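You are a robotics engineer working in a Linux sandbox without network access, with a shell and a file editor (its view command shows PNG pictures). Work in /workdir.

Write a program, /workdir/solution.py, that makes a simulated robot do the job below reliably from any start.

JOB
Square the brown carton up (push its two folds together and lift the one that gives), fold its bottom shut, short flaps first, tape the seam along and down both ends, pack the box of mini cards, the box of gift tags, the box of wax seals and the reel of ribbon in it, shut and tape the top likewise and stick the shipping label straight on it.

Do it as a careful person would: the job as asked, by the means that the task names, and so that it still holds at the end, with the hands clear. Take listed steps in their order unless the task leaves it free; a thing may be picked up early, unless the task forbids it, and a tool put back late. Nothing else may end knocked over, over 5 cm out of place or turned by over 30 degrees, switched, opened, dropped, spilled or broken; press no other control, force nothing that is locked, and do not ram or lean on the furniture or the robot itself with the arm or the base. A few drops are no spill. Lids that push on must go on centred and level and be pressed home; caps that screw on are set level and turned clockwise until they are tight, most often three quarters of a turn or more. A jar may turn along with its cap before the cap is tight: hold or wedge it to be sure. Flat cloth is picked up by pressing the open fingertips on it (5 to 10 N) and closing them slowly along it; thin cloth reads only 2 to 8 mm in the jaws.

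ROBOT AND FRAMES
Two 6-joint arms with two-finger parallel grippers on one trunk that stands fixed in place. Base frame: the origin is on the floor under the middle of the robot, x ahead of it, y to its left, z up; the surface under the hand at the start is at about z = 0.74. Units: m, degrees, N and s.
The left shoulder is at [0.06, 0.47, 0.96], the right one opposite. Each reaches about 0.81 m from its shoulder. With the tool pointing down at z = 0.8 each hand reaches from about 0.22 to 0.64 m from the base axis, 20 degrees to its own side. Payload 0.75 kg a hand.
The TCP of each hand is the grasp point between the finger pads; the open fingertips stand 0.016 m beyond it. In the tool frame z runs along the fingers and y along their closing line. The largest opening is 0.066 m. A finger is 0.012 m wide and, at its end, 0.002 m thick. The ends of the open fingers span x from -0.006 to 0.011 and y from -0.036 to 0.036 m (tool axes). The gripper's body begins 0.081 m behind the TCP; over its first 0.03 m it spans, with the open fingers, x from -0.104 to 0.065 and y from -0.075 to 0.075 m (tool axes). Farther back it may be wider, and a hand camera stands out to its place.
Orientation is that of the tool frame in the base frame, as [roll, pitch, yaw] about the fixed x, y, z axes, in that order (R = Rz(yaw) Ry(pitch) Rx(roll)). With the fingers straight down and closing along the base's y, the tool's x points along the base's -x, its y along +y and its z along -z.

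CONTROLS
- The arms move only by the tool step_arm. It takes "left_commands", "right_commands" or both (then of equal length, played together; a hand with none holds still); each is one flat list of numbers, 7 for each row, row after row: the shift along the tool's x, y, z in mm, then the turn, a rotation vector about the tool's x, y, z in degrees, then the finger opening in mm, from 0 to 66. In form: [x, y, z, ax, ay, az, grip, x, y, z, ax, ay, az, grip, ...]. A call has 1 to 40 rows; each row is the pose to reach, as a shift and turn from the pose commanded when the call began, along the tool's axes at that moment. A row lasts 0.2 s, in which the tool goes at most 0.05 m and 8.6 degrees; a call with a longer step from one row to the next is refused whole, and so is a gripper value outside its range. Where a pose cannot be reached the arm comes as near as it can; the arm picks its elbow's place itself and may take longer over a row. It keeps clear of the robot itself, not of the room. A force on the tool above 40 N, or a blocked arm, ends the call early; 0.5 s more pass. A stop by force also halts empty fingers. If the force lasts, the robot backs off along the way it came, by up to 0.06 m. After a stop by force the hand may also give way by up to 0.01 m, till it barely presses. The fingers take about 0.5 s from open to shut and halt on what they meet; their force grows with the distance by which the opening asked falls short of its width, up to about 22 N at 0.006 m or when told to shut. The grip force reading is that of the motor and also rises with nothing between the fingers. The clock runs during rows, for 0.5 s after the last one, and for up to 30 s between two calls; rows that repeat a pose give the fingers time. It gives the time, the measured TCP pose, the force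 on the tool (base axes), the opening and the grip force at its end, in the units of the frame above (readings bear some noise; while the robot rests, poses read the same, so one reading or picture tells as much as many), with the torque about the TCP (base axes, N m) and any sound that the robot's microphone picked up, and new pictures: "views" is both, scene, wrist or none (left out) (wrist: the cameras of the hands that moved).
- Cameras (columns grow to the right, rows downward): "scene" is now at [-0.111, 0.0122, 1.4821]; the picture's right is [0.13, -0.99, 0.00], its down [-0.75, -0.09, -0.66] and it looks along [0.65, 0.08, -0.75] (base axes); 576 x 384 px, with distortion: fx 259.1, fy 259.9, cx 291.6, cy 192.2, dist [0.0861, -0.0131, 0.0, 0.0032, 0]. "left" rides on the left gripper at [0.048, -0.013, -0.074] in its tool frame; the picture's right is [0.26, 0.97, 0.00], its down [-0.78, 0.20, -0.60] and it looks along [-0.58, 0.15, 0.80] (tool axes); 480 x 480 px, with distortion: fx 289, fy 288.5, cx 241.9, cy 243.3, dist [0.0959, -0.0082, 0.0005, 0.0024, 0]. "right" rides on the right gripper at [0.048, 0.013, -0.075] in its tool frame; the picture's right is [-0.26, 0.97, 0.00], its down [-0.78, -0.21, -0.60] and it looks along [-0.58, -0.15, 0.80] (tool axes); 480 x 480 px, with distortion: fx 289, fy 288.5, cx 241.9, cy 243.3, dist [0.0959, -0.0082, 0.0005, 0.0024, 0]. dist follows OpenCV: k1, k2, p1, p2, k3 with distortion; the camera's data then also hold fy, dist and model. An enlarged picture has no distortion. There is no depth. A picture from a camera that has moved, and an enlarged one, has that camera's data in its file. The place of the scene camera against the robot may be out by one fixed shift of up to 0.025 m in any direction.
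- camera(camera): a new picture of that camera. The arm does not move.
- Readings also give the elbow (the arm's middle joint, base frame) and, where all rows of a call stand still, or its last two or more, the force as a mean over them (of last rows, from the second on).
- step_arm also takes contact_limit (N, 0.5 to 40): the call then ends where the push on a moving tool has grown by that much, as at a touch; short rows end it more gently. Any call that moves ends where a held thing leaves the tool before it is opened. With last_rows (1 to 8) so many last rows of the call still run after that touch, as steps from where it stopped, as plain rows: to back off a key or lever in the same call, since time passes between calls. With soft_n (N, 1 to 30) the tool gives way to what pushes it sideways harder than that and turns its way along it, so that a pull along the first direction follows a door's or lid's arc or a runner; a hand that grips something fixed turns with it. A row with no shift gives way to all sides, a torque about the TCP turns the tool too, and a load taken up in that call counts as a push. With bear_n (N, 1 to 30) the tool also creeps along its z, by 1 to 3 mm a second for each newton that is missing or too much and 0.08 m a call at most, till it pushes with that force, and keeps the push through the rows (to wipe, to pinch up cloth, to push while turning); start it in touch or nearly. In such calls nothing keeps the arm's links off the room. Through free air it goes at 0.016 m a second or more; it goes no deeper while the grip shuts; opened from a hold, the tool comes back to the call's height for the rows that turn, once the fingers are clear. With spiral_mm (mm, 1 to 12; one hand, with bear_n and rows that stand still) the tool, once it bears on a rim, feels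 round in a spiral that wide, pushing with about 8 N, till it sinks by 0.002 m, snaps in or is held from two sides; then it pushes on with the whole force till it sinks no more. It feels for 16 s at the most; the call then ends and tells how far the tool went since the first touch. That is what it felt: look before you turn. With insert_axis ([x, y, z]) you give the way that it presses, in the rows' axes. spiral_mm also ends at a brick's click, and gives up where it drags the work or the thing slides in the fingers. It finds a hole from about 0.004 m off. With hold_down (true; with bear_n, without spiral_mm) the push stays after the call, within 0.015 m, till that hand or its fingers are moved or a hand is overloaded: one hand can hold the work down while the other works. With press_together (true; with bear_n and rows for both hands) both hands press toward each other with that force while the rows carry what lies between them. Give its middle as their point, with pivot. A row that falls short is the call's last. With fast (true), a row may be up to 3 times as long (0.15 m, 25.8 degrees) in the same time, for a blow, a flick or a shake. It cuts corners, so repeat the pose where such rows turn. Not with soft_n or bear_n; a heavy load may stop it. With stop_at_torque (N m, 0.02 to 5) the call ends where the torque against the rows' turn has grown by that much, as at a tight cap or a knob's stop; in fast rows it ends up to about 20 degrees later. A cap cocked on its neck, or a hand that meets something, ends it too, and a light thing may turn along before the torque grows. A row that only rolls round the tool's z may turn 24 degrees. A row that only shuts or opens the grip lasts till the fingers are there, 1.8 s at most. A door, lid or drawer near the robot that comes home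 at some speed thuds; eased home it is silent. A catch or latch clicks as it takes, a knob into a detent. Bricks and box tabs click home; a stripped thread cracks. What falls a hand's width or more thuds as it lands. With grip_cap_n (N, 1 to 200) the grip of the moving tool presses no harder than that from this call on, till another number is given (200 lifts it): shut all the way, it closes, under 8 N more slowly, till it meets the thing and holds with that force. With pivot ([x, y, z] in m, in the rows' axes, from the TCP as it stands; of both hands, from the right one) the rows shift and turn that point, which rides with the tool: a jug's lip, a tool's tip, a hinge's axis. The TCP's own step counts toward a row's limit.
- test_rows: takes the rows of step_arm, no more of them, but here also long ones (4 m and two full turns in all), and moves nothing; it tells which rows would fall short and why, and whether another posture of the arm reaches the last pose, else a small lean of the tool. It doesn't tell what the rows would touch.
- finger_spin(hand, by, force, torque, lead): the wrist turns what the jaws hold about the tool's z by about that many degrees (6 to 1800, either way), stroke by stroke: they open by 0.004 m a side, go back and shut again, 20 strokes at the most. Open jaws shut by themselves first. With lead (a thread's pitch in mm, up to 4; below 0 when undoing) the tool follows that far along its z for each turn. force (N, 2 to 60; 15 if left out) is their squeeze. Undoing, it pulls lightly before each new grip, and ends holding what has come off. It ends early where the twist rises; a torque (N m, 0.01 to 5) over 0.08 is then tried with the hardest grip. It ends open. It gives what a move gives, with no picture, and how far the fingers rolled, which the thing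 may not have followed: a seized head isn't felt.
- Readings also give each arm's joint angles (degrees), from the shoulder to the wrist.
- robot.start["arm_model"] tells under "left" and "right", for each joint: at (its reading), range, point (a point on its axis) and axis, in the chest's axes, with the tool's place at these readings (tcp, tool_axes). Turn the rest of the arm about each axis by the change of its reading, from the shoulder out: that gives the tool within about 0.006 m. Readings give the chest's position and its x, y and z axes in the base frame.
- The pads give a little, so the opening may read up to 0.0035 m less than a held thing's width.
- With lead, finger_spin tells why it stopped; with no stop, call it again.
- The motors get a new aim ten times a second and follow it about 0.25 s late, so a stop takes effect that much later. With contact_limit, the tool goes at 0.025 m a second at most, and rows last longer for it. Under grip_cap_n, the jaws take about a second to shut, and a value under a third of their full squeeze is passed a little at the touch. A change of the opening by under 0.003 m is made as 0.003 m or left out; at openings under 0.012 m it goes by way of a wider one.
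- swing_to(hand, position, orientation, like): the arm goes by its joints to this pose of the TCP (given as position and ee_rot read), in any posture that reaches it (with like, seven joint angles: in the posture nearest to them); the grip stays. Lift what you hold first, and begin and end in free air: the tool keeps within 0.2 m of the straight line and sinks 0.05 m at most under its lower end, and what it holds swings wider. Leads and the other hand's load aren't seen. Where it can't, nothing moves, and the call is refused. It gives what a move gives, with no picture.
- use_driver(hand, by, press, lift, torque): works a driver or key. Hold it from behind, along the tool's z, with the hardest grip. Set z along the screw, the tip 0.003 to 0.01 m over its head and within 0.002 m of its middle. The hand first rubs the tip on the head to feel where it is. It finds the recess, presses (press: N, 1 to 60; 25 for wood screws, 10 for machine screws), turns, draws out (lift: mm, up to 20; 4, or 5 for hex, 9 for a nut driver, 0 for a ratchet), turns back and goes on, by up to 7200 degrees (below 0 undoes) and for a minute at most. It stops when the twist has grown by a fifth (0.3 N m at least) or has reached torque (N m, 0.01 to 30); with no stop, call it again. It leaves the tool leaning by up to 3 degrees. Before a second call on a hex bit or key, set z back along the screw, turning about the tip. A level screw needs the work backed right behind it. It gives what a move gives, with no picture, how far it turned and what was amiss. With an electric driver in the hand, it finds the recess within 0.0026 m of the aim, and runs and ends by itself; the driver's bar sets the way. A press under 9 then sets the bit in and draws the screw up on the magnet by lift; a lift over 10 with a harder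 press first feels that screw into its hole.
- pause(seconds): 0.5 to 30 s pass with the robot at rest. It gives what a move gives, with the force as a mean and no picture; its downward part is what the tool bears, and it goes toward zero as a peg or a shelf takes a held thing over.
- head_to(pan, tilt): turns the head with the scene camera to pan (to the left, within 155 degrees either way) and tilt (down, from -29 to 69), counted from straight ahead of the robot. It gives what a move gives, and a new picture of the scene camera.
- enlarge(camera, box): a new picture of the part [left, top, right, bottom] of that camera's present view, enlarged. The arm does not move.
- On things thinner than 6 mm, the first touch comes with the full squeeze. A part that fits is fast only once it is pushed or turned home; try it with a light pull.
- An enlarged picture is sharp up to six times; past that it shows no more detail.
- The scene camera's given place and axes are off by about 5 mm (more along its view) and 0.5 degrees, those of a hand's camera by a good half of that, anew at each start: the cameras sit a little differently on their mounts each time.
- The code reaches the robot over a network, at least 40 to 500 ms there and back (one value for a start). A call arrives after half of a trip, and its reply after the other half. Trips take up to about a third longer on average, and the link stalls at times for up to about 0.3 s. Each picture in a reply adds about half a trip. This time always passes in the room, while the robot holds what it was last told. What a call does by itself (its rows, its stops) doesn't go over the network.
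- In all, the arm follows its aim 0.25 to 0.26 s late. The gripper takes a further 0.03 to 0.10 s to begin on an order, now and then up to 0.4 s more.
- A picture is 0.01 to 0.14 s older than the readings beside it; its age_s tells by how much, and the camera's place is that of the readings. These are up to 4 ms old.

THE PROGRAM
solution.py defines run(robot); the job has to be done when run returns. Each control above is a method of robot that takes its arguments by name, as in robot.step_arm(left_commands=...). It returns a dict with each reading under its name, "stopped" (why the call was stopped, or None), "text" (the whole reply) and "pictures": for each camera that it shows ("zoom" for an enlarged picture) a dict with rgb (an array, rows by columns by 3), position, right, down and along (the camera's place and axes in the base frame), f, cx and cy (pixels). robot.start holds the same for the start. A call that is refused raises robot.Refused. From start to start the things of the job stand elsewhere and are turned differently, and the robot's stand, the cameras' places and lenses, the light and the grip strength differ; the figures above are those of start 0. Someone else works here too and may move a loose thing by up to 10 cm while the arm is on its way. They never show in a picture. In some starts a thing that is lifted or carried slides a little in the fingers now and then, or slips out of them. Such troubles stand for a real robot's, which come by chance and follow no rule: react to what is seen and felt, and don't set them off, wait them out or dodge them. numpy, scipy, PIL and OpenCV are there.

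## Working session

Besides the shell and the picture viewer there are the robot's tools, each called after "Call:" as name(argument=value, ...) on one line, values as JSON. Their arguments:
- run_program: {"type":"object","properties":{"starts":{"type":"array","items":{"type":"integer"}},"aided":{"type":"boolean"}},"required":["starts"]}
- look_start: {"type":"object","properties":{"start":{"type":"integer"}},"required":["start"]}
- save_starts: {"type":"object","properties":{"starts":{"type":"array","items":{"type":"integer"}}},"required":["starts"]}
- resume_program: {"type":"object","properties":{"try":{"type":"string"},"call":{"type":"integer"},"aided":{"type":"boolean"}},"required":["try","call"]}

Start 0 reads:
t: 0.0
left_position: [0.2749, 0.0931, 1.0635]
left_ee_rot: [179.4, -0.4, 180.0]
left_force: [1.0, 0.2, -0.2]
left_ft_torque: [0.0, 0.02, 0.01]
left_grip_width: 0.0659
left_gripper_force: 0.1
left_joint angles: [60.3, 15.6, 0.0, 68.6, 0.0, 96.5, 60.2]
left_elbow: [0.1283, 0.35, 1.233]
right_position: [0.3335, -0.1173, 1.0399]
right_ee_rot: [-179.5, -0.6, -179.9]
right_force: [0.0, -0.3, -0.1]
right_ft_torque: [-0.03, -0.01, 0.03]
right_grip_width: 0.0659
right_gripper_force: 0.1
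right_joint angles: [52.1, 18.0, 0.0, 69.6, 0.2, 93.2, 52.0]
right_elbow: [0.152, -0.352, 1.227]
chest position: [-0.0, -0.0, 0.9601]
chest axes: [[1.0, 0.0, 0.0], [0.0, 1.0, 0.0], [0.0, 0.0, 1.0]]
head pan, tilt: [7.2, 48.9]
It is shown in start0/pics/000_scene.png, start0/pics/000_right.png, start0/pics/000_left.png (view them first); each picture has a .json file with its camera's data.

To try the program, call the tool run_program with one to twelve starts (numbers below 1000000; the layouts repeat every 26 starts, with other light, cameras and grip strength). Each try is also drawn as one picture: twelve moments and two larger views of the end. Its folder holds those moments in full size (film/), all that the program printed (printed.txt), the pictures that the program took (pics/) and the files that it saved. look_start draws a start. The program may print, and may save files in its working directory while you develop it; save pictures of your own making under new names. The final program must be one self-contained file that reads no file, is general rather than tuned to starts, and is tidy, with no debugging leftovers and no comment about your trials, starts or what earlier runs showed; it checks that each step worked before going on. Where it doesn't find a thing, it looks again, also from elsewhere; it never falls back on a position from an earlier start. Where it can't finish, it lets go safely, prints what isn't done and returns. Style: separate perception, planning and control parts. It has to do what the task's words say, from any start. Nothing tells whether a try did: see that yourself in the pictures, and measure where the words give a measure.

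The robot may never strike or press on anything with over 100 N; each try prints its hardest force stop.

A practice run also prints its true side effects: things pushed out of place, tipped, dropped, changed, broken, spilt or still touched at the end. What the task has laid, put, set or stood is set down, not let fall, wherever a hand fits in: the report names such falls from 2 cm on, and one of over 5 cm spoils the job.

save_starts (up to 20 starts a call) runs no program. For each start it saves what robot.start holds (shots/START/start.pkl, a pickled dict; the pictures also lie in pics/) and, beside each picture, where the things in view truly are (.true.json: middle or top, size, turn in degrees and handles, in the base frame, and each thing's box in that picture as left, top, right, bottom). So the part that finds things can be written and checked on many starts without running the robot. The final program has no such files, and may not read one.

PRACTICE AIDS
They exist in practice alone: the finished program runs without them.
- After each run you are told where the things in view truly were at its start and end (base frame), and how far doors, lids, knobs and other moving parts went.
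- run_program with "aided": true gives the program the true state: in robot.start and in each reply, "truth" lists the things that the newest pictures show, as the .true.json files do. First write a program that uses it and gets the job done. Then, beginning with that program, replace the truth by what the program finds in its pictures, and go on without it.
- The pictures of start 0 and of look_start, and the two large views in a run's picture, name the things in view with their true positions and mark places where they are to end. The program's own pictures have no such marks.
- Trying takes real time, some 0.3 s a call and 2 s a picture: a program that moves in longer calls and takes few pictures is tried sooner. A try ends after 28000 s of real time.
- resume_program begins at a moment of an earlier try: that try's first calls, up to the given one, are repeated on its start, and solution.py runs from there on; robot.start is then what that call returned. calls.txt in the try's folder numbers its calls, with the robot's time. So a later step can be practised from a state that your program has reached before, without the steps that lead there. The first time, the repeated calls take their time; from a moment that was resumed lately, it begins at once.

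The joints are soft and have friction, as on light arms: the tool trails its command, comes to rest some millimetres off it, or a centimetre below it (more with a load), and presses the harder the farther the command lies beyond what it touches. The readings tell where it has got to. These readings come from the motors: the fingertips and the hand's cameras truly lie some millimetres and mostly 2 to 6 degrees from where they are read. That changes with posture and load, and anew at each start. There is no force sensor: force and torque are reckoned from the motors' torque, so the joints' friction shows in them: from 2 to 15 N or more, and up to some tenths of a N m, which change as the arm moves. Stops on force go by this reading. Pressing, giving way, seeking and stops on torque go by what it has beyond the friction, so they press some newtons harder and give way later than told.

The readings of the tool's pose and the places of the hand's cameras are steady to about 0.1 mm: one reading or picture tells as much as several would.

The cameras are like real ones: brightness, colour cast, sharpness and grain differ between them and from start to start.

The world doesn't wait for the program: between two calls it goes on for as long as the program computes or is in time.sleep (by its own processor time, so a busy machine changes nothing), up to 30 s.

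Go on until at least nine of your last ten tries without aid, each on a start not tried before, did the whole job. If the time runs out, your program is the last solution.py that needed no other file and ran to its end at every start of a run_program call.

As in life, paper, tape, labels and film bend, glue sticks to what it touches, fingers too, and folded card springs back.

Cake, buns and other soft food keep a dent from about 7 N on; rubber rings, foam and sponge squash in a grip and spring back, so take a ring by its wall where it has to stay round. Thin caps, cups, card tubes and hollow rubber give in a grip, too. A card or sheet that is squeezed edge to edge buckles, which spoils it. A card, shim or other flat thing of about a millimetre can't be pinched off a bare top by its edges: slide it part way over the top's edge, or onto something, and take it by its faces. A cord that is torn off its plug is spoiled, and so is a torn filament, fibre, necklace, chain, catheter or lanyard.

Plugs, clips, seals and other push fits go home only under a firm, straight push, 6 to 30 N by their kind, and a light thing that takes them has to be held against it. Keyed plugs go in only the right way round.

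```bash
cd /workdir; ls -laR . | head -60; nproc; free -g; python3 -V; pip list 2>/dev/null | head -80
```

```text
.:
total 16
drwxr-xr-x  4 agent agent 4096 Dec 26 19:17 .
drwxr-xr-x 22 root  root  4096 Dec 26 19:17 ..
drwxr-xr-x  2 agent agent 4096 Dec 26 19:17 pics
drwxr-xr-x  3 agent agent 4096 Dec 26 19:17 start0

./pics:
total 8
drwxr-xr-x 2 agent agent 4096 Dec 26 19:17 .
drwxr-xr-x 4 agent agent 4096 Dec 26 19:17 ..

./start0:
total 12
drwxr-xr-x 3 agent agent 4096 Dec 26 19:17 .
drwxr-xr-x 4 agent agent 4096 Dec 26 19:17 ..
drwxr-xr-x 2 agent agent 4096 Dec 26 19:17 pics

./start0/pics:
total 1016
drwxr-xr-x 2 agent agent   4096 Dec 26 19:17 .
drwxr-xr-x 3 agent agent   4096 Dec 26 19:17 ..
-rw-r--r-- 1 agent agent    275 Jan  1  1970 000_left.json
-rw-r--r-- 1 agent agent 368392 Jan  1  1970 000_left.png
-rw-r--r-- 1 agent agent    275 Jan  1  1970 000_right.json
-rw-r--r-- 1 agent agent 341248 Jan  1  1970 000_right.png
-rw-r--r-- 1 agent agent    273 Jan  1  1970 000_scene.json
-rw-r--r-- 1 agent agent 305179 Jan  1  1970 000_scene.png
2
               total        used        free      shared  buff/cache   available
Mem:               3           0           3           0           0           3
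Swap:              0           0           0
Python 3.13.15
```

View /workdir/start0/pics/000_scene.png

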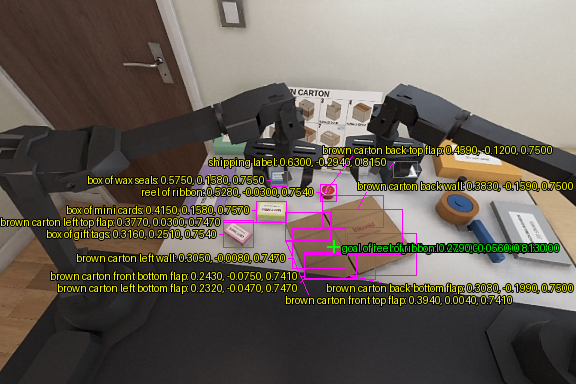

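View /workdir/start0/pics/000_right.png

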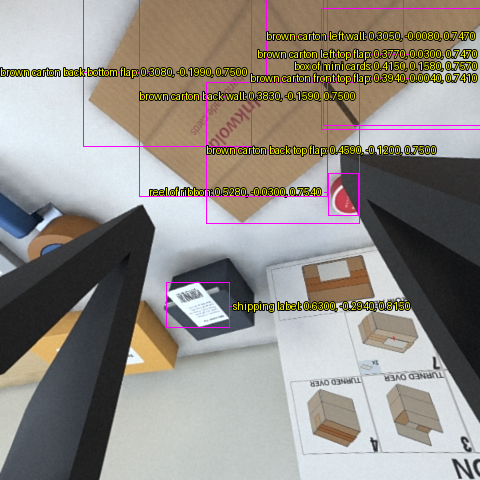

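View /workdir/start0/pics/000_left.png

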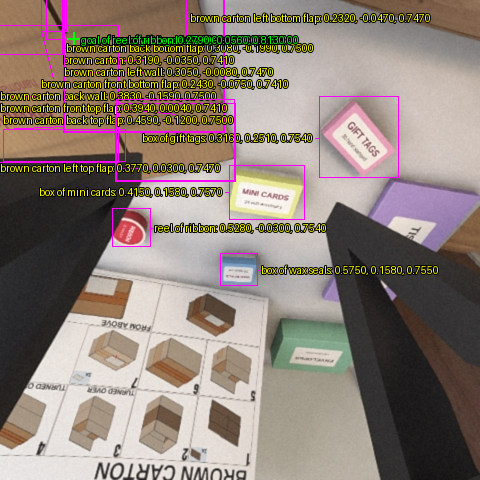

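Call:
save_starts(starts=[0,1,2,3,4,5,6,7,8,9,10,11,12])

```text
shots/0: start.pkl, pics/000_scene.true.json, pics/000_right.true.json, pics/000_left.true.json
shots/1: start.pkl, pics/000_scene.true.json, pics/000_right.true.json, pics/000_left.true.json
shots/2: start.pkl, pics/000_scene.true.json, pics/000_right.true.json, pics/000_left.true.json
shots/3: start.pkl, pics/000_scene.true.json, pics/000_right.true.json, pics/000_left.true.json
shots/4: start.pkl, pics/000_scene.true.json, pics/000_right.true.json, pics/000_left.true.json
shots/5: start.pkl, pics/000_scene.true.json, pics/000_right.true.json, pics/000_left.true.json
shots/6: start.pkl, pics/000_scene.true.json, pics/000_right.true.json, pics/000_left.true.json
shots/7: start.pkl, pics/000_scene.true.json, pics/000_right.true.json, pics/000_left.true.json
shots/8: start.pkl, pics/000_scene.true.json, pics/000_right.true.json, pics/000_left.true.json
shots/9: start.pkl, pics/000_scene.true.json, pics/000_right.true.json, pics/000_left.true.json
shots/10: start.pkl, pics/000_scene.true.json, pics/000_right.true.json, pics/000_left.true.json
shots/11: start.pkl, pics/000_scene.true.json, pics/000_right.true.json, pics/000_left.true.json
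shots/12: start.pkl, pics/000_scene.true.json, pics/000_right.true.json, pics/000_left.true.json
```

```bash
cd /workdir; cat start0/pics/*.json; python3 -c "
import numpy, scipy, cv2, PIL; print(numpy.__version__, scipy.__version__, cv2.__version__, PIL.__version__)
import pkgutil; print([m.name for m in pkgutil.iter_modules() if not m.name.startswith('_')][-400:])"
```

```text
{"position": [0.2273, 0.0793, 1.1389], "right": [-0.2528, 0.9675, 0.0129], "down": [0.7798, 0.1959, 0.5945], "along": [0.5727, 0.1604, -0.804], "f": 289.0, "cx": 241.9, "cy": 243.3, "fy": 288.5, "dist": [0.0959, -0.0082, 0.0005, 0.0024, 0], "model": "radial", "age_s": 0.015}{"position": [0.2861, -0.104, 1.115], "right": [0.2566, 0.9665, -0.0106], "down": [0.7813, -0.2009, 0.591], "along": [0.569, -0.1599, -0.8067], "f": 289.0, "cx": 241.9, "cy": 243.3, "fy": 288.5, "dist": [0.0959, -0.0082, 0.0005, 0.0024, 0], "model": "radial", "age_s": 0.025}{"position": [-0.111, 0.0122, 1.4821], "right": [0.1258, -0.9921, 0.0], "down": [-0.7476, -0.0948, -0.6574], "along": [0.6522, 0.0827, -0.7535], "f": 259.1, "cx": 291.6, "cy": 192.2, "fy": 259.9, "dist": [0.0861, -0.0131, 0.0, 0.0032, 0], "model": "radial", "age_s": 0.044}2.3.5 1.16.1 4.12.0 12.3.0
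['cv2', 'robot_link', 'abc', 'antigravity', 'argparse', 'ast', 'asyncio', 'base64', 'bdb', 'bisect', 'bz2', 'cProfile', 'calendar', 'cmd', 'code', 'codecs', 'codeop', 'collections', 'colorsys', 'compileall', 'concurrent', 'configparser', 'contextlib', 'contextvars', 'copy', 'copyreg', 'csv', 'ctypes', 'curses', 'dataclasses', 'datetime', 'dbm', 'decimal', 'difflib', 'dis', 'doctest', 'email', 'encodings', 'ensurepip', 'enum', 'filecmp', 'fileinput', 'fnmatch', 'fractions', 'ftplib', 'functools', 'genericpath', 'getopt', 'getpass', 'gettext', 'glob', 'graphlib', 'gzip', 'hashlib', 'heapq', 'hmac', 'html', 'http', 'idlelib', 'imaplib', 'importlib', 'inspect', 'io', 'ipaddress', 'json', 'keyword', 'linecache', 'locale', 'logging', 'lzma', 'mailbox', 'mimetypes', 'modulefinder', 'multiprocessing', 'netrc', 'ntpath', 'nturl2path', 'numbers', 'opcode', 'operator', 'optparse', 'os', 'pathlib', 'pdb', 'pickle', 'pickletools', 'pkgutil', 'platform', 'plistlib', 'poplib', 'posixpath', 'pprint', 'profile', 'pstats', 'pty', 'py_compile', 'pyclbr', 'pydoc', 'pydoc_data', 'queue', 'quopri', 'random', 're', 'reprlib', 'rlcompleter', 'runpy', 'sched', 'secrets', 'selectors', 'shelve', 'shlex', 'shutil', 'signal', 'site', 'smtplib', 'socket', 'socketserver', 'sqlite3', 'sre_compile', 'sre_constants', 'sre_parse', 'ssl', 'stat', 'statistics', 'string', 'stringprep', 'struct', 'subprocess', 'symtable', 'sysconfig', 'tabnanny', 'tarfile', 'tempfile', 'test', 'textwrap', 'this', 'threading', 'timeit', 'tkinter', 'token', 'tokenize', 'tomllib', 'trace', 'traceback', 'tracemalloc', 'tty', 'turtle', 'turtledemo', 'types', 'typing', 'unittest', 'urllib', 'uuid', 'venv', 'warnings', 'wave', 'weakref', 'webbrowser', 'wsgiref', 'xml', 'xmlrpc', 'zipapp', 'zipfile', 'zipimport', 'zoneinfo', 'array',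 'binascii', 'cmath', 'fcntl', 'grp', 'math', 'mmap', 'pyexpat', 'readline', 'resource', 'select', 'syslog', 'termios', 'unicodedata', 'xxlimited', 'xxlimited_35', 'xxsubtype', 'zlib', 'OpenGL', 'PIL', 'absl', 'etils', 'fsspec', 'glfw', 'importlib_resources', 'mujoco', 'numpy', 'scipy', 'typing_extensions', 'zipp']
```

```bash
cd /workdir; ls shots/0 shots/0/pics; cat shots/0/pics/000_scene.true.json; echo; python3 -c "
import pickle
d=pickle.load(open('shots/0/start.pkl','rb'))
for k,v in d.items():
    if k=='pictures':
        for c,p in v.items(): print(c,{a:(b if a!='rgb' else b.shape) for a,b in p.items()})
    else: print(k,repr(v))
"
```

```text
shots/0:
pics
start.pkl

shots/0/pics:
000_left.json
000_left.png
000_left.true.json
000_right.json
000_right.png
000_right.true.json
000_scene.json
000_scene.png
000_scene.true.json
{"time_s": 0.0, "things": [{"name": "brown carton", "centre": [0.319, -0.035, 0.741], "size": [0.2, 0.1, 0.003], "yaw": -62.0, "tilt": 0, "foot_top_z": [0.74, 0.743]}, {"name": "box of mini cards", "centre": [0.415, 0.158, 0.757], "size": [0.095, 0.056, 0.034], "yaw": 94.0, "tilt": 0, "foot_top_z": [0.74, 0.774], "box": [256, 201, 286, 222]}, {"name": "brown carton inside", "top": [0.279, -0.056, 0.813], "size": [0.188, 0.128], "yaw": -62.0}, {"name": "box of gift tags", "centre": [0.316, 0.251, 0.754], "size": [0.085, 0.046, 0.028], "yaw": 62.0, "tilt": 0, "foot_top_z": [0.74, 0.768], "box": [223, 220, 253, 247]}, {"name": "box of wax seals", "centre": [0.575, 0.158, 0.755], "size": [0.06, 0.05, 0.03], "yaw": -81.0, "tilt": 0, "foot_top_z": [0.74, 0.77], "box": [271, 171, 287, 186]}, {"name": "reel of ribbon", "centre": [0.528, -0.03, 0.754], "size": [0.054, 0.054, 0.028], "yaw": -16.0, "tilt": 0, "foot_top_z": [0.74, 0.768], "box": [320,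 184, 336, 201]}, {"name": "shipping label", "centre": [0.63, -0.294, 0.815], "size": [0.06, 0.1, 0.0], "yaw": -82.0, "tilt": 0, "foot_top_z": [0.814, 0.816], "box": [393, 161, 417, 177]}, {"name": "brown carton back wall", "centre": [0.383, -0.159, 0.75], "moves": "turns", "axis": [-0.89, -0.46, 0.0], "pivot": [0.43, -0.248, 0.748], "now": 178.0, "shut_open": [90.0, 0.0], "box": [331, 209, 402, 254]}, {"name": "brown carton back bottom flap", "centre": [0.308, -0.199, 0.75], "handles": [[0.299, -0.24, 0.75]], "moves": "turns", "axis": [0.46, -0.89, 0.0], "pivot": [0.339, -0.182, 0.75], "now": 0.0, "shut_open": [90.0, 0.0], "box": [347, 233, 416, 275]}, {"name": "brown carton left wall", "centre": [0.305, -0.008, 0.747], "moves": "turns", "axis": [-0.89, -0.46, 0.0], "pivot": [0.337, -0.071, 0.748], "now": 2.0, "shut_open": [90.0, 0.0], "box": [292, 228, 345, 268]}, {"name": "brown carton front bottom flap", "centre": [0.243, -0.075, 0.741], "handles": [[0.204, -0.059, 0.741]], "moves": "turns", "axis": [-0.46, 0.89, 0.0], "pivot": [0.274, -0.058, 0.741], "now": 0.0, "shut_open": [90.0, 0.0], "box": [304, 254, 375, 279]}, {"name": "brown carton back top flap", "centre": [0.459, -0.12, 0.75], "handles": [[0.483, -0.107, 0.75]], "moves": "turns", "axis": [-0.46, 0.89, 0.0], "pivot": [0.428, -0.136, 0.75], "now": 0.0, "shut_open": [90.0, 0.0], "box": [322, 195, 383, 227]}, {"name": "brown carton left bottom flap", "centre": [0.232, -0.047, 0.747], "handles": [[0.218, -0.079, 0.748]], "moves": "turns", "axis": [0.46, -0.89, 0.03], "pivot": [0.263, -0.03, 0.747], "now": 0.0, "shut_open": [90.0, 0.0], "box": [304, 252, 356, 278]}, {"name": "brown carton front top flap", "centre": [0.394, 0.004, 0.741], "handles": [[0.418, 0.017, 0.741]], "moves": "turns", "axis": [0.46, -0.89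, 0.0], "pivot": [0.363, -0.012, 0.741], "now": 0.0, "shut_open": [90.0, 0.0], "box": [285, 212, 331, 240]}, {"name": "brown carton left top flap", "centre": [0.377, 0.03, 0.747], "handles": [[0.401, 0.042, 0.747]], "moves": "turns", "axis": [-0.46, 0.89, -0.03], "pivot": [0.346, 0.013, 0.747], "now": 0.0, "shut_open": [90.0, 0.0], "box": [285, 212, 330, 241]}]}
stopped None
text 't: 0.0\nleft_position: [0.2749, 0.0931, 1.0635]\nleft_ee_rot: [179.4, -0.4, 180.0]\nleft_force: [1.0, 0.2, -0.2]\nleft_ft_torque: [0.0, 0.02, 0.01]\nleft_grip_width: 0.0659\nleft_gripper_force: 0.1\nleft_joint angles: [60.3, 15.6, 0.0, 68.6, 0.0, 96.5, 60.2]\nleft_elbow: [0.1283, 0.35, 1.233]\nright_position: [0.3335, -0.1173, 1.0399]\nright_ee_rot: [-179.5, -0.6, -179.9]\nright_force: [0.0, -0.3, -0.1]\nright_ft_torque: [-0.03, -0.01, 0.03]\nright_grip_width: 0.0659\nright_gripper_force: 0.1\nright_joint angles: [52.1, 18.0, 0.0, 69.6, 0.2, 93.2, 52.0]\nright_elbow: [0.152, -0.352, 1.227]\nchest position: [-0.0, -0.0, 0.9601]\nchest axes: [[1.0, 0.0, 0.0], [0.0, 1.0, 0.0], [0.0, 0.0, 1.0]]\nhead pan, tilt: [7.2, 48.9]'
t 0.0
left_position [0.2749, 0.0931, 1.0635]
left_ee_rot [179.4, -0.4, 180.0]
left_force [1.0, 0.2, -0.2]
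left_ft_torque [0.0, 0.02, 0.01]
left_grip_width 0.0659
left_gripper_force 0.1
left_joint angles [60.3, 15.6, 0.0, 68.6, 0.0, 96.5, 60.2]
left_elbow [0.1283, 0.35, 1.233]
right_position [0.3335, -0.1173, 1.0399]
right_ee_rot [-179.5, -0.6, -179.9]
right_force [0.0, -0.3, -0.1]
right_ft_torque [-0.03, -0.01, 0.03]
right_grip_width 0.0659
right_gripper_force 0.1
right_joint angles [52.1, 18.0, 0.0, 69.6, 0.2, 93.2, 52.0]
right_elbow [0.152, -0.352, 1.227]
chest position [-0.0, -0.0, 0.9601]
chest axes [[1.0, 0.0, 0.0], [0.0, 1.0, 0.0], [0.0, 0.0, 1.0]]
head pan, tilt [7.2, 48.9]
scene {'position': array([-0.111 ,  0.0122,  1.4821]), 'right': array([ 0.1258, -0.9921,  0.    ]), 'down': array([-0.7476, -0.0948, -0.6574]), 'along': array([ 0.6522,  0.0827, -0.7535]), 'f': 259.1, 'cx': 291.6, 'cy': 192.2, 'fy': 259.9, 'dist': array([ 0.0861, -0.0131,  0.    ,  0.0032,  0.    ]), 'model': 'radial', 'age_s': 0.044, 'rgb': (384, 576, 3)}
right {'position': array([ 0.2861, -0.104 ,  1.115 ]), 'right': array([ 0.2566,  0.9665, -0.0106]), 'down': array([ 0.7813, -0.2009,  0.591 ]), 'along': array([ 0.569 , -0.1599, -0.8067]), 'f': 289.0, 'cx': 241.9, 'cy': 243.3, 'fy': 288.5, 'dist': array([ 0.0959, -0.0082,  0.0005,  0.0024,  0.    ]), 'model': 'radial', 'age_s': 0.025, 'rgb': (480, 480, 3)}
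left {'position': array([0.2273, 0.0793, 1.1389]), 'right': array([-0.2528,  0.9675,  0.0129]), 'down': array([0.7798, 0.1959, 0.5945]), 'along': array([ 0.5727,  0.1604, -0.804 ]), 'f': 289.0, 'cx': 241.9, 'cy': 243.3, 'fy': 288.5, 'dist': array([ 0.0959, -0.0082,  0.0005,  0.0024,  0.    ]), 'model': 'radial', 'age_s': 0.015, 'rgb': (480, 480, 3)}
arm_model {'left': {'at': [60.29, 15.58, 0.0, 68.63, 0.04, 96.53, 60.22], 'range': [[-175.0, 175.0], [-104.0, 70.0], [0.0, 0.0], [2.0, 178.0], [-175.0, 175.0], [-105.0, 126.0], [-175.0, 175.0]], 'point': [[0.06, 0.47, -0.048], [0.06, 0.47, 0.0], [0.06, 0.47, 0.0], [0.1283, 0.3502, 0.273], [0.2269, 0.1774, 0.2932], [0.2762, 0.091, 0.3033], [0.2755, 0.0921, 0.1985]], 'axis': [[0.0, 0.0, -1.0], [0.8686, 0.4955, 0.0], [0.0, 0.0, 0.0], [0.8686, 0.4955, 0.0], [-0.493, 0.8641, -0.101], [0.8686, 0.4955, -0.0007], [0.0069, -0.0108, 0.9999]], 'slides': [False, False, False, False, False, False, False], 'tcp': [0.2749, 0.0931, 0.1036], 'tool_axes': [[-1.0, 0.0005, 0.0062], [0.0006, 0.9999, 0.0108], [-0.0061, 0.0108, -0.9999]]}, 'right': {'at': [52.13, 17.98, 0.0, 69.63, 0.16, 93.19, 51.99], 'range': [[-175.0, 175.0], [-104.0, 70.0], [0.0, 0.0], [2.0, 178.0], [-175.0, 175.0], [-105.0, 126.0], [-175.0, 175.0]], 'point': [[0.06, -0.47, -0.0481], [0.06, -0.47, 0.0], [0.06, -0.47, 0.0], [0.1516, -0.3522, 0.267], [0.2743, -0.1944, 0.2753], [0.3356, -0.1155, 0.2795], [0.3345, -0.1165, 0.1747]], 'axis': [[0.0, 0.0, 1.0], [-0.7894, 0.6138, 0.0], [0.0, 0.0, 0.0], [-0.7894, 0.6138, 0.0], [0.6133, 0.7888, 0.0417], [-0.7895, 0.6137, 0.0028], [-0.0108, -0.0093, -0.9999]], 'slides': [False, False, False, False, False, False, False], 'tcp': [0.3335, -0.1174, 0.0797], 'tool_axes': [[-0.9999, -0.0017, 0.01], [-0.0018, 1.0, -0.0093], [-0.01, -0.0093, -0.9999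]]}}
```

View /workdir/shots/0/pics/000_scene.png

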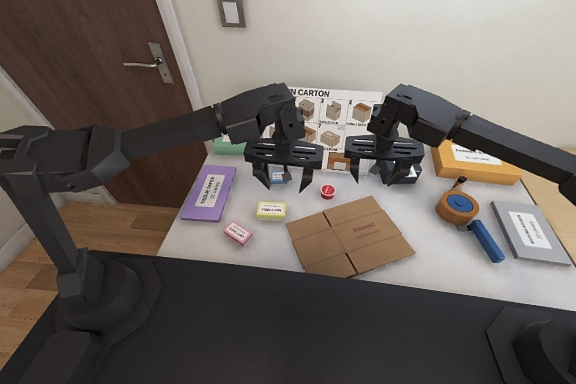

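Call:
save_starts(starts=[13,14,15,16,17,18,19,20,21,22,23,24,25])

```text
shots/13: start.pkl, pics/000_scene.true.json, pics/000_right.true.json, pics/000_left.true.json
shots/14: start.pkl, pics/000_scene.true.json, pics/000_right.true.json, pics/000_left.true.json
shots/15: start.pkl, pics/000_scene.true.json, pics/000_right.true.json, pics/000_left.true.json
shots/16: start.pkl, pics/000_scene.true.json, pics/000_right.true.json, pics/000_left.true.json
shots/17: start.pkl, pics/000_scene.true.json, pics/000_right.true.json, pics/000_left.true.json
shots/18: start.pkl, pics/000_scene.true.json, pics/000_right.true.json, pics/000_left.true.json
shots/19: start.pkl, pics/000_scene.true.json, pics/000_right.true.json, pics/000_left.true.json
shots/20: start.pkl, pics/000_scene.true.json, pics/000_right.true.json, pics/000_left.true.json
shots/21: start.pkl, pics/000_scene.true.json, pics/000_right.true.json, pics/000_left.true.json
shots/22: start.pkl, pics/000_scene.true.json, pics/000_right.true.json, pics/000_left.true.json
shots/23: start.pkl, pics/000_scene.true.json, pics/000_right.true.json, pics/000_left.true.json
shots/24: start.pkl, pics/000_scene.true.json, pics/000_right.true.json, pics/000_left.true.json
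shots/25: start.pkl, pics/000_scene.true.json, pics/000_right.true.json, pics/000_left.true.json
```

```bash
cd /workdir; mkdir -p dev out; cat > dev/montage.py <<'E'
import sys
from PIL import Image, ImageDraw
def montage(paths,out,cols=3,size=None,crop=None,labels=None):
    ims=[Image.open(p).convert('RGB') for p in paths]
    if crop: ims=[i.crop(crop) for i in ims]
    if size: ims=[i.resize(size,Image.LANCZOS) for i in ims]
    w=max(i.width for i in ims);h=max(i.height for i in ims)
    rows=(len(ims)+cols-1)//cols
    M=Image.new('RGB',(w*cols,h*rows))
    for k,i in enumerate(ims):
        M.paste(i,((k%cols)*w,(k//cols)*h))
        ImageDraw.Draw(M).text(((k%cols)*w+3,(k//cols)*h+3),labels[k] if labels else paths[k][-28:],fill=(255,255,0))
    M.save(out)
if __name__=='__main__':
    montage(sys.argv[3:],sys.argv[1],int(sys.argv[2]))
E
python3 -c "
import sys; sys.path.insert(0,'dev')
from montage import *
montage([f'shots/{i}/pics/000_scene.png' for i in range(0,12)],'out/m.png',3)
"
python3 - <<'E'
import json
for s in range(13):
    d=json.load(open(f'/workdir/shots/{s}/pics/000_scene.true.json'))
    print(s)
    for t in d['things']:
        if 'size' in t: print('   ',t['name'],t.get('centre',t.get('top')),t['size'],t['yaw'])
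E
```

```text
0
    brown carton [0.319, -0.035, 0.741] [0.2, 0.1, 0.003] -62.0
    box of mini cards [0.415, 0.158, 0.757] [0.095, 0.056, 0.034] 94.0
    brown carton inside [0.279, -0.056, 0.813] [0.188, 0.128] -62.0
    box of gift tags [0.316, 0.251, 0.754] [0.085, 0.046, 0.028] 62.0
    box of wax seals [0.575, 0.158, 0.755] [0.06, 0.05, 0.03] -81.0
    reel of ribbon [0.528, -0.03, 0.754] [0.054, 0.054, 0.028] -16.0
    shipping label [0.63, -0.294, 0.815] [0.06, 0.1, 0.0] -82.0
1
    brown carton [0.387, -0.173, 0.741] [0.2, 0.1, 0.003] -99.0
    box of mini cards [0.333, 0.106, 0.757] [0.095, 0.056, 0.034] -104.0
    brown carton inside [0.343, -0.166, 0.813] [0.188, 0.128] -99.0
    box of gift tags [0.486, 0.183, 0.754] [0.085, 0.046, 0.028] 73.0
    box of wax seals [0.543, 0.057, 0.755] [0.06, 0.05, 0.03] 40.0
    reel of ribbon [0.389, 0.003, 0.754] [0.054, 0.054, 0.028] 98.0
    shipping label [0.75, -0.328, 0.815] [0.06, 0.1, 0.0] -80.0
    blue tape gun [0.433, -0.503, 0.769] [0.307, 0.125, 0.058] 9.0
2
    brown carton [0.431, -0.012, 0.741] [0.2, 0.1, 0.003] -78.0
    box of mini cards [0.506, 0.183, 0.757] [0.095, 0.056, 0.034] 76.0
    brown carton inside [0.387, -0.021, 0.813] [0.188, 0.128] -78.0
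    box of gift tags [0.63, 0.075, 0.754] [0.085, 0.046, 0.028] 83.0
    box of wax seals [0.334, 0.332, 0.755] [0.06, 0.05, 0.03] 154.0
    reel of ribbon [0.564, 0.314, 0.754] [0.054, 0.054, 0.028] -2.0
    shipping label [0.729, -0.285, 0.815] [0.06, 0.1, 0.0] -64.0
    blue tape gun [0.466, -0.328, 0.769] [0.307, 0.125, 0.058] 13.0
3
    brown carton [0.387, -0.062, 0.741] [0.2, 0.1, 0.003] -58.0
    box of mini cards [0.629, -0.114, 0.757] [0.095, 0.056, 0.034] -97.0
    brown carton inside [0.349, -0.086, 0.813] [0.188, 0.128] -58.0
    box of gift tags [0.316, 0.132, 0.754] [0.085, 0.046, 0.028] -93.0
    box of wax seals [0.459, 0.201, 0.755] [0.06, 0.05, 0.03] -14.0
    reel of ribbon [0.507, 0.106, 0.754] [0.054, 0.054, 0.028] 3.0
    shipping label [0.685, -0.349, 0.815] [0.06, 0.1, 0.0] -103.0
    pack of tissue paper [0.535, 0.35, 0.748] [0.26, 0.13, 0.016] 2.0
4
    brown carton [0.36, -0.062, 0.741] [0.2, 0.1, 0.003] -78.0
    box of mini cards [0.35, 0.122, 0.757] [0.095, 0.056, 0.034] -110.0
    brown carton inside [0.317, -0.072, 0.813] [0.188, 0.128] -78.0
    box of gift tags [0.534, 0.011, 0.754] [0.085, 0.046, 0.028] -109.0
    box of wax seals [0.411, 0.257, 0.755] [0.06, 0.05, 0.03] -23.0
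    reel of ribbon [0.468, 0.152, 0.754] [0.054, 0.054, 0.028] 36.0
    shipping label [0.605, -0.26, 0.815] [0.06, 0.1, 0.0] -87.0
    label feeder [0.638, -0.258, 0.777] [0.12, 0.118, 0.075] -87.0
5
    brown carton [0.365, -0.058, 0.741] [0.2, 0.1, 0.003] -94.0
    box of mini cards [0.387, 0.144, 0.757] [0.095, 0.056, 0.034] -2.0
    brown carton inside [0.32, -0.055, 0.813] [0.188, 0.128] -94.0
    box of gift tags [0.351, 0.258, 0.754] [0.085, 0.046, 0.028] 112.0
    box of wax seals [0.589, 0.007, 0.755] [0.06, 0.05, 0.03] -1.0
    reel of ribbon [0.567, 0.216, 0.754] [0.054, 0.054, 0.028] 12.0
    shipping label [0.636, -0.347, 0.815] [0.06, 0.1, 0.0] -68.0
    blue tape gun [0.411, -0.404, 0.769] [0.307, 0.125, 0.058] 1.0
6
    brown carton [0.377, -0.032, 0.741] [0.2, 0.1, 0.003] 100.0
    box of mini cards [0.584, 0.299, 0.757] [0.095, 0.056, 0.034] -97.0
    brown carton inside [0.421, -0.024, 0.813] [0.188, 0.128] 100.0
    box of gift tags [0.339, 0.308, 0.754] [0.085, 0.046, 0.028] 127.0
    box of wax seals [0.468, 0.273, 0.755] [0.06, 0.05, 0.03] -109.0
    reel of ribbon [0.545, 0.146, 0.754] [0.054, 0.054, 0.028] 1.0
    shipping label [0.499, -0.265, 0.815] [0.06, 0.1, 0.0] -79.0
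    label feeder [0.531, -0.258, 0.777] [0.12, 0.118, 0.075] -79.0
7
    brown carton [0.356, 0.004, 0.741] [0.2, 0.1, 0.003] -72.0
    box of mini cards [0.376, 0.352, 0.757] [0.095, 0.056, 0.034] -80.0
    brown carton inside [0.314, -0.01, 0.813] [0.188, 0.128] -72.0
    box of gift tags [0.461, 0.293, 0.754] [0.085, 0.046, 0.028] -86.0
    box of wax seals [0.586, 0.317, 0.755] [0.06, 0.05, 0.03] 143.0
    reel of ribbon [0.383, 0.209, 0.754] [0.054, 0.054, 0.028] 164.0
    shipping label [0.673, -0.206, 0.815] [0.06, 0.1, 0.0] -83.0
    blue tape gun [0.414, -0.318, 0.769] [0.307, 0.125, 0.058] 2.0
8
    brown carton [0.44, -0.05, 0.741] [0.2, 0.1, 0.003] -90.0
    box of mini cards [0.468, 0.119, 0.757] [0.095, 0.056, 0.034] -113.0
    brown carton inside [0.395, -0.05, 0.813] [0.188, 0.128] -90.0
    box of gift tags [0.343, 0.236, 0.754] [0.085, 0.046, 0.028] -122.0
    box of wax seals [0.499, 0.228, 0.755] [0.06, 0.05, 0.03] -17.0
    reel of ribbon [0.606, 0.195, 0.754] [0.054, 0.054, 0.028] 108.0
    shipping label [0.648, -0.32, 0.815] [0.06, 0.1, 0.0] -90.0
    pack of tissue paper [0.535, 0.4, 0.748] [0.26, 0.13, 0.016] 2.0
9
    brown carton [0.472, 0.007, 0.741] [0.2, 0.1, 0.003] -80.0
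    box of mini cards [0.378, 0.234, 0.757] [0.095, 0.056, 0.034] -88.0
    brown carton inside [0.428, 0.0, 0.813] [0.188, 0.128] -80.0
    box of gift tags [0.469, 0.345, 0.754] [0.085, 0.046, 0.028] -128.0
    box of wax seals [0.37, 0.419, 0.755] [0.06, 0.05, 0.03] 40.0
    reel of ribbon [0.664, 0.202, 0.754] [0.054, 0.054, 0.028] 37.0
    shipping label [0.69, -0.204, 0.815] [0.06, 0.1, 0.0] -83.0
    pack of tissue paper [0.585, 0.5, 0.748] [0.26, 0.13, 0.016] 2.0
10
    brown carton [0.486, 0.057, 0.741] [0.2, 0.1, 0.003] -105.0
    box of mini cards [0.465, 0.256, 0.757] [0.095, 0.056, 0.034] 179.0
    brown carton inside [0.443, 0.069, 0.813] [0.188, 0.128] -105.0
    box of gift tags [0.465, 0.365, 0.754] [0.085, 0.046, 0.028] -52.0
    box of wax seals [0.593, 0.339, 0.755] [0.06, 0.05, 0.03] 84.0
    reel of ribbon [0.587, 0.23, 0.754] [0.054, 0.054, 0.028] 47.0
    shipping label [0.673, -0.165, 0.815] [0.06, 0.1, 0.0] -84.0
    blue tape gun [0.563, -0.315, 0.769] [0.307, 0.125, 0.058] 7.0
11
    box of mini cards [0.316, 0.148, 0.757] [0.095, 0.056, 0.034] -89.0
    brown carton inside [0.379, -0.048, 0.813] [0.188, 0.128] -128.0
    box of gift tags [0.535, 0.126, 0.754] [0.085, 0.046, 0.028] 100.0
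    box of wax seals [0.568, 0.275, 0.755] [0.06, 0.05, 0.03] 147.0
    reel of ribbon [0.427, 0.195, 0.754] [0.054, 0.054, 0.028] -24.0
    shipping label [0.653, -0.311, 0.815] [0.06, 0.1, 0.0] -95.0
    blue tape gun [0.41, -0.462, 0.769] [0.307, 0.125, 0.058] -2.0
    label feeder [0.686, -0.314, 0.777] [0.12, 0.118, 0.075] -95.0
12
    brown carton [0.488, 0.01, 0.741] [0.2, 0.1, 0.003] -106.0
    box of mini cards [0.309, 0.301, 0.757] [0.095, 0.056, 0.034] -149.0
    brown carton inside [0.445, 0.022, 0.813] [0.188, 0.128] -106.0
    box of gift tags [0.429, 0.289, 0.754] [0.085, 0.046, 0.028] -95.0
    box of wax seals [0.471, 0.176, 0.755] [0.06, 0.05, 0.03] 6.0
    reel of ribbon [0.618, 0.25, 0.754] [0.054, 0.054, 0.028] 29.0
    shipping label [0.648, -0.27, 0.815] [0.06, 0.1, 0.0] -90.0
    pack of tissue paper [0.535, 0.45, 0.748] [0.26, 0.13, 0.016] 2.0
```

View /workdir/out/m.png

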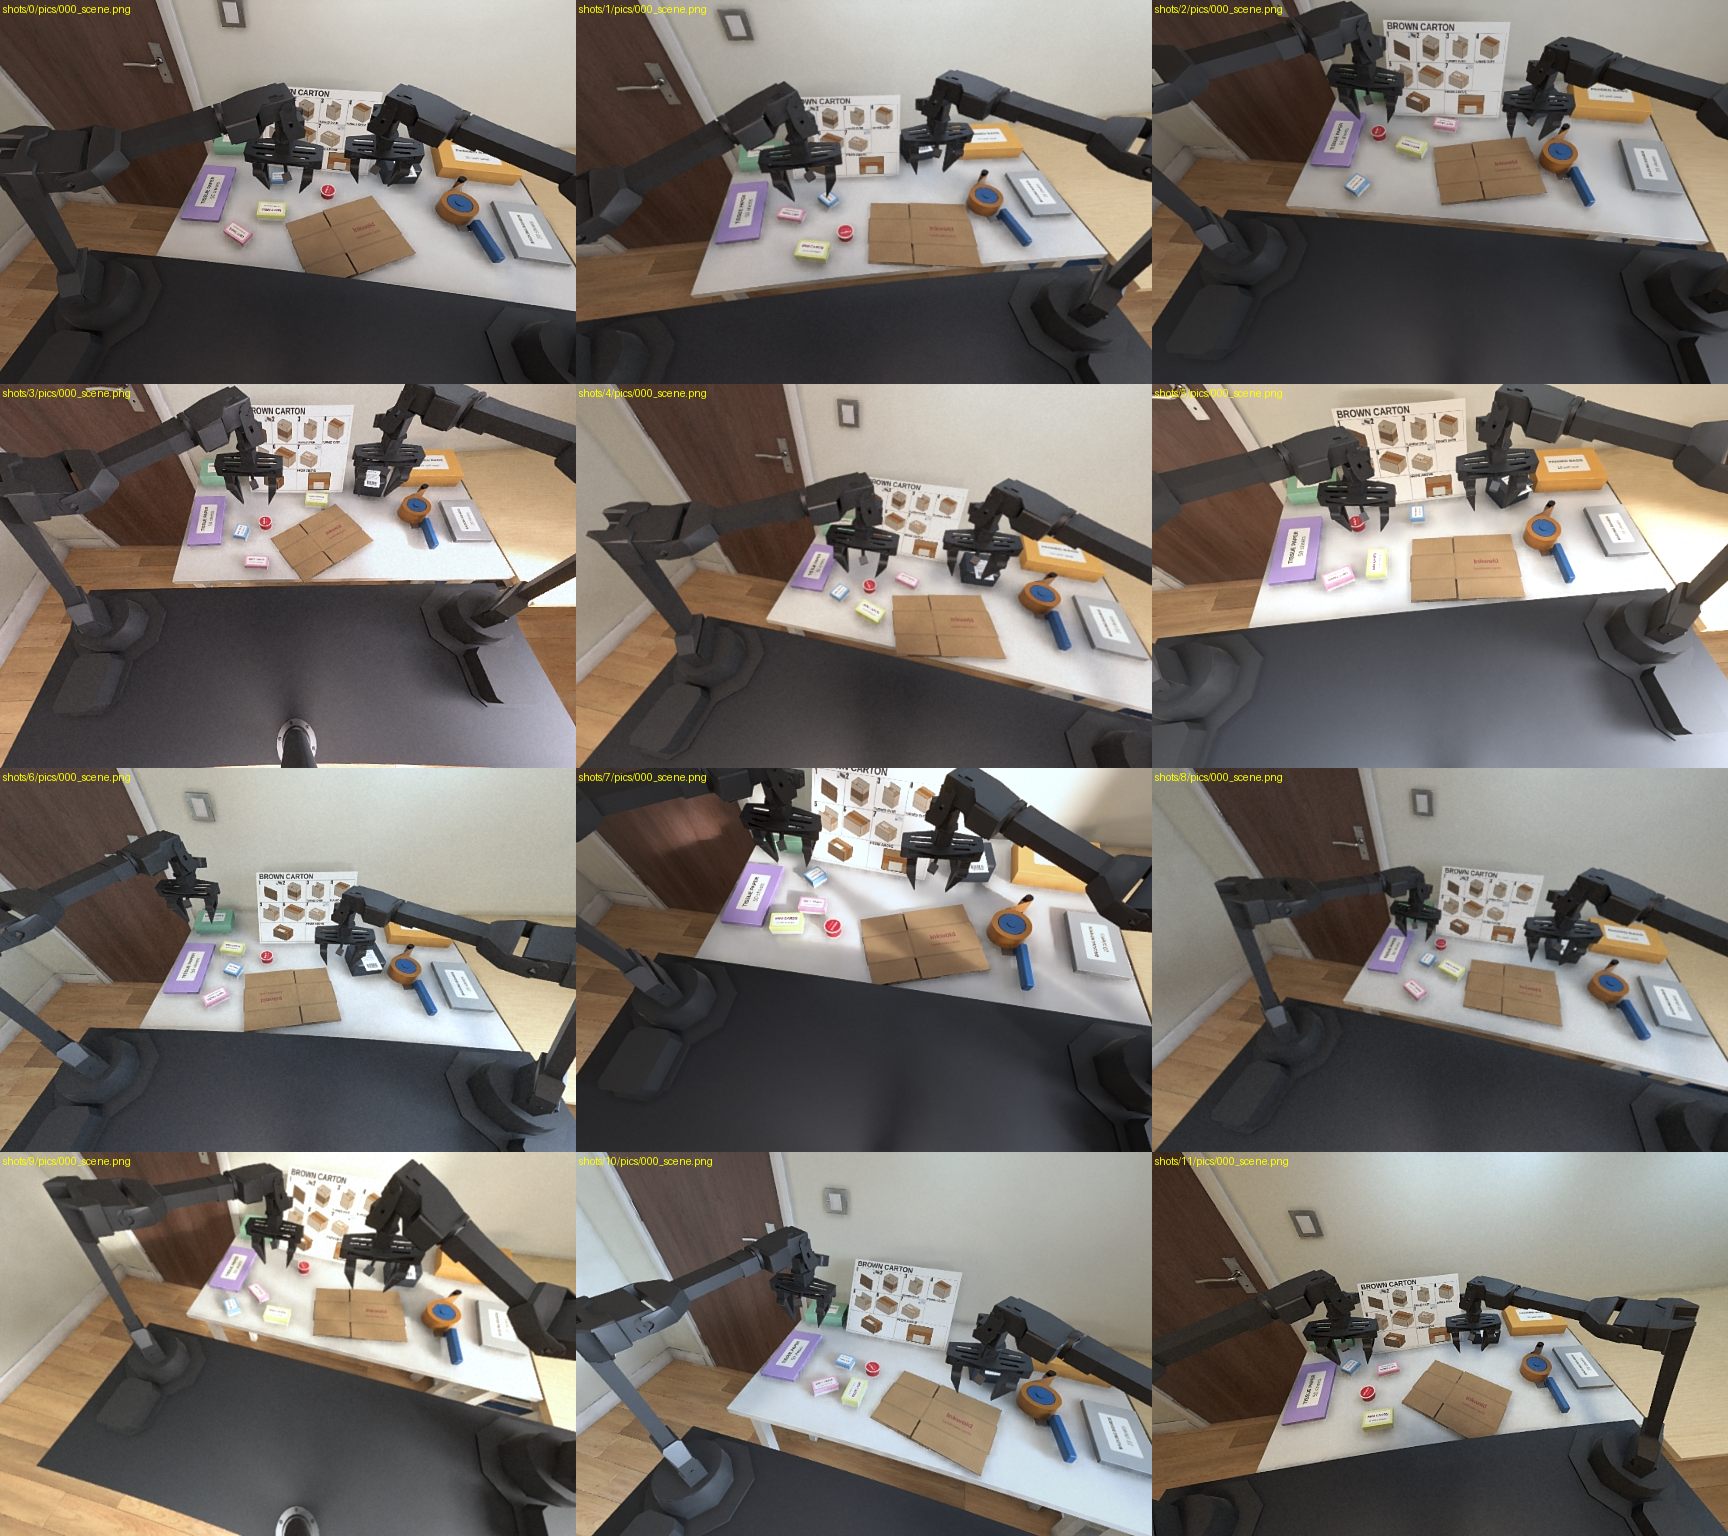

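```bash
cd /workdir; cat > solution.py <<'E'
import numpy as np, json
from PIL import Image
def save(r,name,cam):
    Image.fromarray(r['pictures'][cam]['rgb']).save(name+'.png')
def run(robot):
    s=robot.start
    print(s.keys())
    print(json.dumps(s.get('truth'),default=str))
    r=robot.swing_to(hand='left',position=[0.30,0.42,1.1],orientation=[180,0,180])
    print(r['text'])
    r=robot.swing_to(hand='right',position=[0.30,-0.40,1.1],orientation=[180,0,180])
    print(r['text']); print(r.keys())
    r=robot.head_to(pan=0,tilt=40)
    print(r['text']); print(json.dumps(r.get('truth'),default=str))
    p=r['pictures']['scene']
    def px(P):
        d=np.array(P)-p['position']; z=d@p['along']
        return p['cx']+p['f']*(d@p['right'])/z, p['cy']+p['f']*(d@p['down'])/z
    u,v=px([0.8,0,0.88])
    print(u,v)
    for box in ([u-70,v-60,u+70,v+60],):
        r=robot.enlarge(camera='scene',box=[int(b) for b in box]); print(r['text'],{k:(v if k!='rgb' else v.shape) for k,v in r['pictures']['zoom'].items()})
    for P in ([0.63,-0.294,0.8],[0.42,-0.45,0.76],[0.33,-0.09,0.75]):
        u,v=px(P)
        w=40 if P[0]>0.6 else 75
        r=robot.enlarge(camera='scene',box=[int(b) for b in (u-w,v-w,u+w,v+w)])
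    r=robot.camera(camera='right'); print(json.dumps(r.get('truth'),default=str))
    r=robot.camera(camera='left')
E
```

```text
(no output)
```

Call:
run_program(starts=[0], aided=true)

```text
start 0: the program ran to its end; ended at 8 s after 9 calls; force stops 0; side effects: none; picture: runs/003_start0/film.png
truly, at the start (base frame, m): brown carton middle [0.319, -0.035, 0.741], turned -62.0 degrees; box of mini cards middle [0.415, 0.158, 0.757], turned 94.0 degrees; brown carton inside top [0.279, -0.056, 0.813], turned -62.0 degrees; box of gift tags middle [0.316, 0.251, 0.754], turned 62.0 degrees; box of wax seals middle [0.575, 0.158, 0.755], turned -81.0 degrees; reel of ribbon middle [0.528, -0.03, 0.754], turned -16.0 degrees; shipping label middle [0.63, -0.294, 0.815], turned -82.0 degrees; brown carton back wall middle [0.383, -0.159, 0.75], turned to 178.0 degrees (shut 90.0, open 0.0); brown carton back bottom flap middle [0.308, -0.199, 0.75], turned to 0.0 degrees (shut 90.0, open 0.0); brown carton left wall middle [0.305, -0.008, 0.747], turned to 2.0 degrees (shut 90.0, open 0.0); brown carton front bottom flap middle [0.243, -0.075, 0.741], turned to 0.0 degrees (shut 90.0, open 0.0); brown carton back top flap middle [0.459, -0.12, 0.75], turned to 0.0 degrees (shut 90.0, open 0.0); brown carton left bottom flap middle [0.232, -0.047, 0.747], turned to 0.0 degrees (shut 90.0, open 0.0); brown carton front top flap middle [0.394, 0.004, 0.741], turned to 0.0 degrees (shut 90.0, open 0.0); brown carton left top flap middle [0.377, 0.03, 0.747], turned to 0.0 degrees (shut 90.0, open 0.0)
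truly, at the end (base frame, m): brown carton middle [0.319, -0.035, 0.741], turned -62.0 degrees; box of mini cards middle [0.415, 0.158, 0.757], turned 94.0 degrees; brown carton inside top [0.279, -0.056, 0.813], turned -62.0 degrees; box of gift tags middle [0.316, 0.251, 0.754], turned 62.0 degrees; box of wax seals middle [0.575, 0.158, 0.755], turned -81.0 degrees; reel of ribbon middle [0.528, -0.03, 0.754], turned -16.0 degrees; shipping label middle [0.63, -0.294, 0.815], turned -82.0 degrees; blue tape gun middle [0.465, -0.467, 0.769], turned 10.0 degrees; pack of tissue paper middle [0.485, 0.4, 0.748], turned 2.0 degrees; brown carton right bottom flap middle [0.325, -0.224, 0.744], turned to -0.0 degrees (shut 90.0, open 0.0); brown carton back bottom flap middle [0.308, -0.199, 0.75], turned to 0.0 degrees (shut 90.0, open 0.0); brown carton right wall middle [0.397, -0.186, 0.744], turned to 2.0 degrees (shut 90.0, open 0.0); brown carton back wall middle [0.383, -0.159, 0.75], turned to 178.0 degrees (shut 90.0, open 0.0); pack of backing boards middle [0.45, -0.645, 0.749], turned -2.0 degrees
truly, parts that move: brown carton back wall turns from 90 (shut) to 0 (open) degrees: 178 at the start, 178 to 178 on the way, 178 at the end; brown carton back bottom flap turns from 90 (shut) to 0 (open) degrees: 0 at the start, 0 to 0 on the way, 0 at the end; brown carton left wall turns from 90 (shut) to 0 (open) degrees: 2 at the start, 2 to 2 on the way, 2 at the end; brown carton front bottom flap turns from 90 (shut) to 0 (open) degrees: 0 at the start, 0 to 0 on the way, 0 at the end; brown carton back top flap turns from 90 (shut) to 0 (open) degrees: 0 at the start, 0 to 0 on the way, 0 at the end; brown carton left bottom flap turns from 90 (shut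) to 0 (open) degrees: 0 at the start, 0 to 0 on the way, 0 at the end; brown carton front top flap turns from 90 (shut) to 0 (open) degrees: 0 at the start, 0 to 0 on the way, 0 at the end; brown carton left top flap turns from 90 (shut) to 0 (open) degrees: 0 at the start, 0 to 0 on the way, 0 at the end
"tilt": 0, "foot_top_z": [0.74, 0.758]}]
291.8837072297519 167.41036318802242
3.23 times; it has an f, cx and cy of its own {'position': array([-1.0000e-01,  1.0000e-04,  1.4981e+00]), 'right': array([ 0.001, -1.   ,  0.   ]), 'down': array([-6.420e-01, -7.000e-04, -7.667e-01]), 'along': array([ 0.7667,  0.0008, -0.642 ]), 'f': 837.4, 'cx': 290.4, 'cy': 271.9, 'age_s': 0.041, 'rgb': (384, 576, 3)}
[{"name": "brown carton", "centre": [0.319, -0.035, 0.741], "size": [0.2, 0.1, 0.003], "yaw": -62.0, "tilt": 0, "foot_top_z": [0.74, 0.743]}, {"name": "box of mini cards", "centre": [0.415, 0.158, 0.757], "size": [0.095, 0.056, 0.034], "yaw": 94.0, "tilt": 0, "foot_top_z": [0.74, 0.774]}, {"name": "brown carton inside", "top": [0.279, -0.056, 0.813], "size": [0.188, 0.128], "yaw": -62.0}, {"name": "box of gift tags", "centre": [0.316, 0.251, 0.754], "size": [0.085, 0.046, 0.028], "yaw": 62.0, "tilt": 0, "foot_top_z": [0.74, 0.768]}, {"name": "box of wax seals", "centre": [0.575, 0.158, 0.755], "size": [0.06, 0.05, 0.03], "yaw": -81.0, "tilt": 0, "foot_top_z": [0.74, 0.77]}, {"name": "reel of ribbon", "centre": [0.528, -0.03, 0.754], "size": [0.054, 0.054, 0.028], "yaw": -16.0, "tilt": 0, "foot_top_z": [0.74, 0.768]}, {"name": "shipping label", "centre": [0.63, -0.294, 0.815], "size": [0.06, 0.1, 0.0], "yaw": -82.0, "tilt": 0, "foot_top_z": [0.814, 0.816]}, {"name": "blue tape gun", "centre": [0.465, -0.467, 0.769], "size": [0.307, 0.125, 0.058], "yaw": 10.0, "tilt": 0, "foot_top_z":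 [0.74, 0.798], "handles": [[0.376, -0.502, 0.769]]}, {"name": "pack of tissue paper", "centre": [0.485, 0.4, 0.748], "size": [0.26, 0.13, 0.016], "yaw": 2.0, "tilt": 0, "foot_top_z": [0.74, 0.756]}, {"name": "brown carton right bottom flap", "centre": [0.325, -0.224, 0.744], "handles": [[0.29, -0.217, 0.743]], "moves": "turns", "axis": [-0.46, 0.89, -0.03], "pivot": [0.356, -0.207, 0.744], "now": -0.0, "shut_open": [90.0, 0.0]}, {"name": "brown carton back bottom flap", "centre": [0.308, -0.199, 0.75], "handles": [[0.299, -0.24, 0.75]], "moves": "turns", "axis": [0.46, -0.89, 0.0], "pivot": [0.339, -0.182, 0.75], "now": 0.0, "shut_open": [90.0, 0.0]}, {"name": "brown carton back wall", "centre": [0.383, -0.159, 0.75], "moves": "turns", "axis": [-0.89, -0.46, 0.0], "pivot": [0.43, -0.248, 0.748], "now": 178.0, "shut_open": [90.0, 0.0]}, {"name": "pack of backing boards", "centre": [0.45, -0.645, 0.749], "size": [0.21, 0.13, 0.018], "yaw": -2.0, "tilt": 0, "foot_top_z": [0.74, 0.758]}]
```

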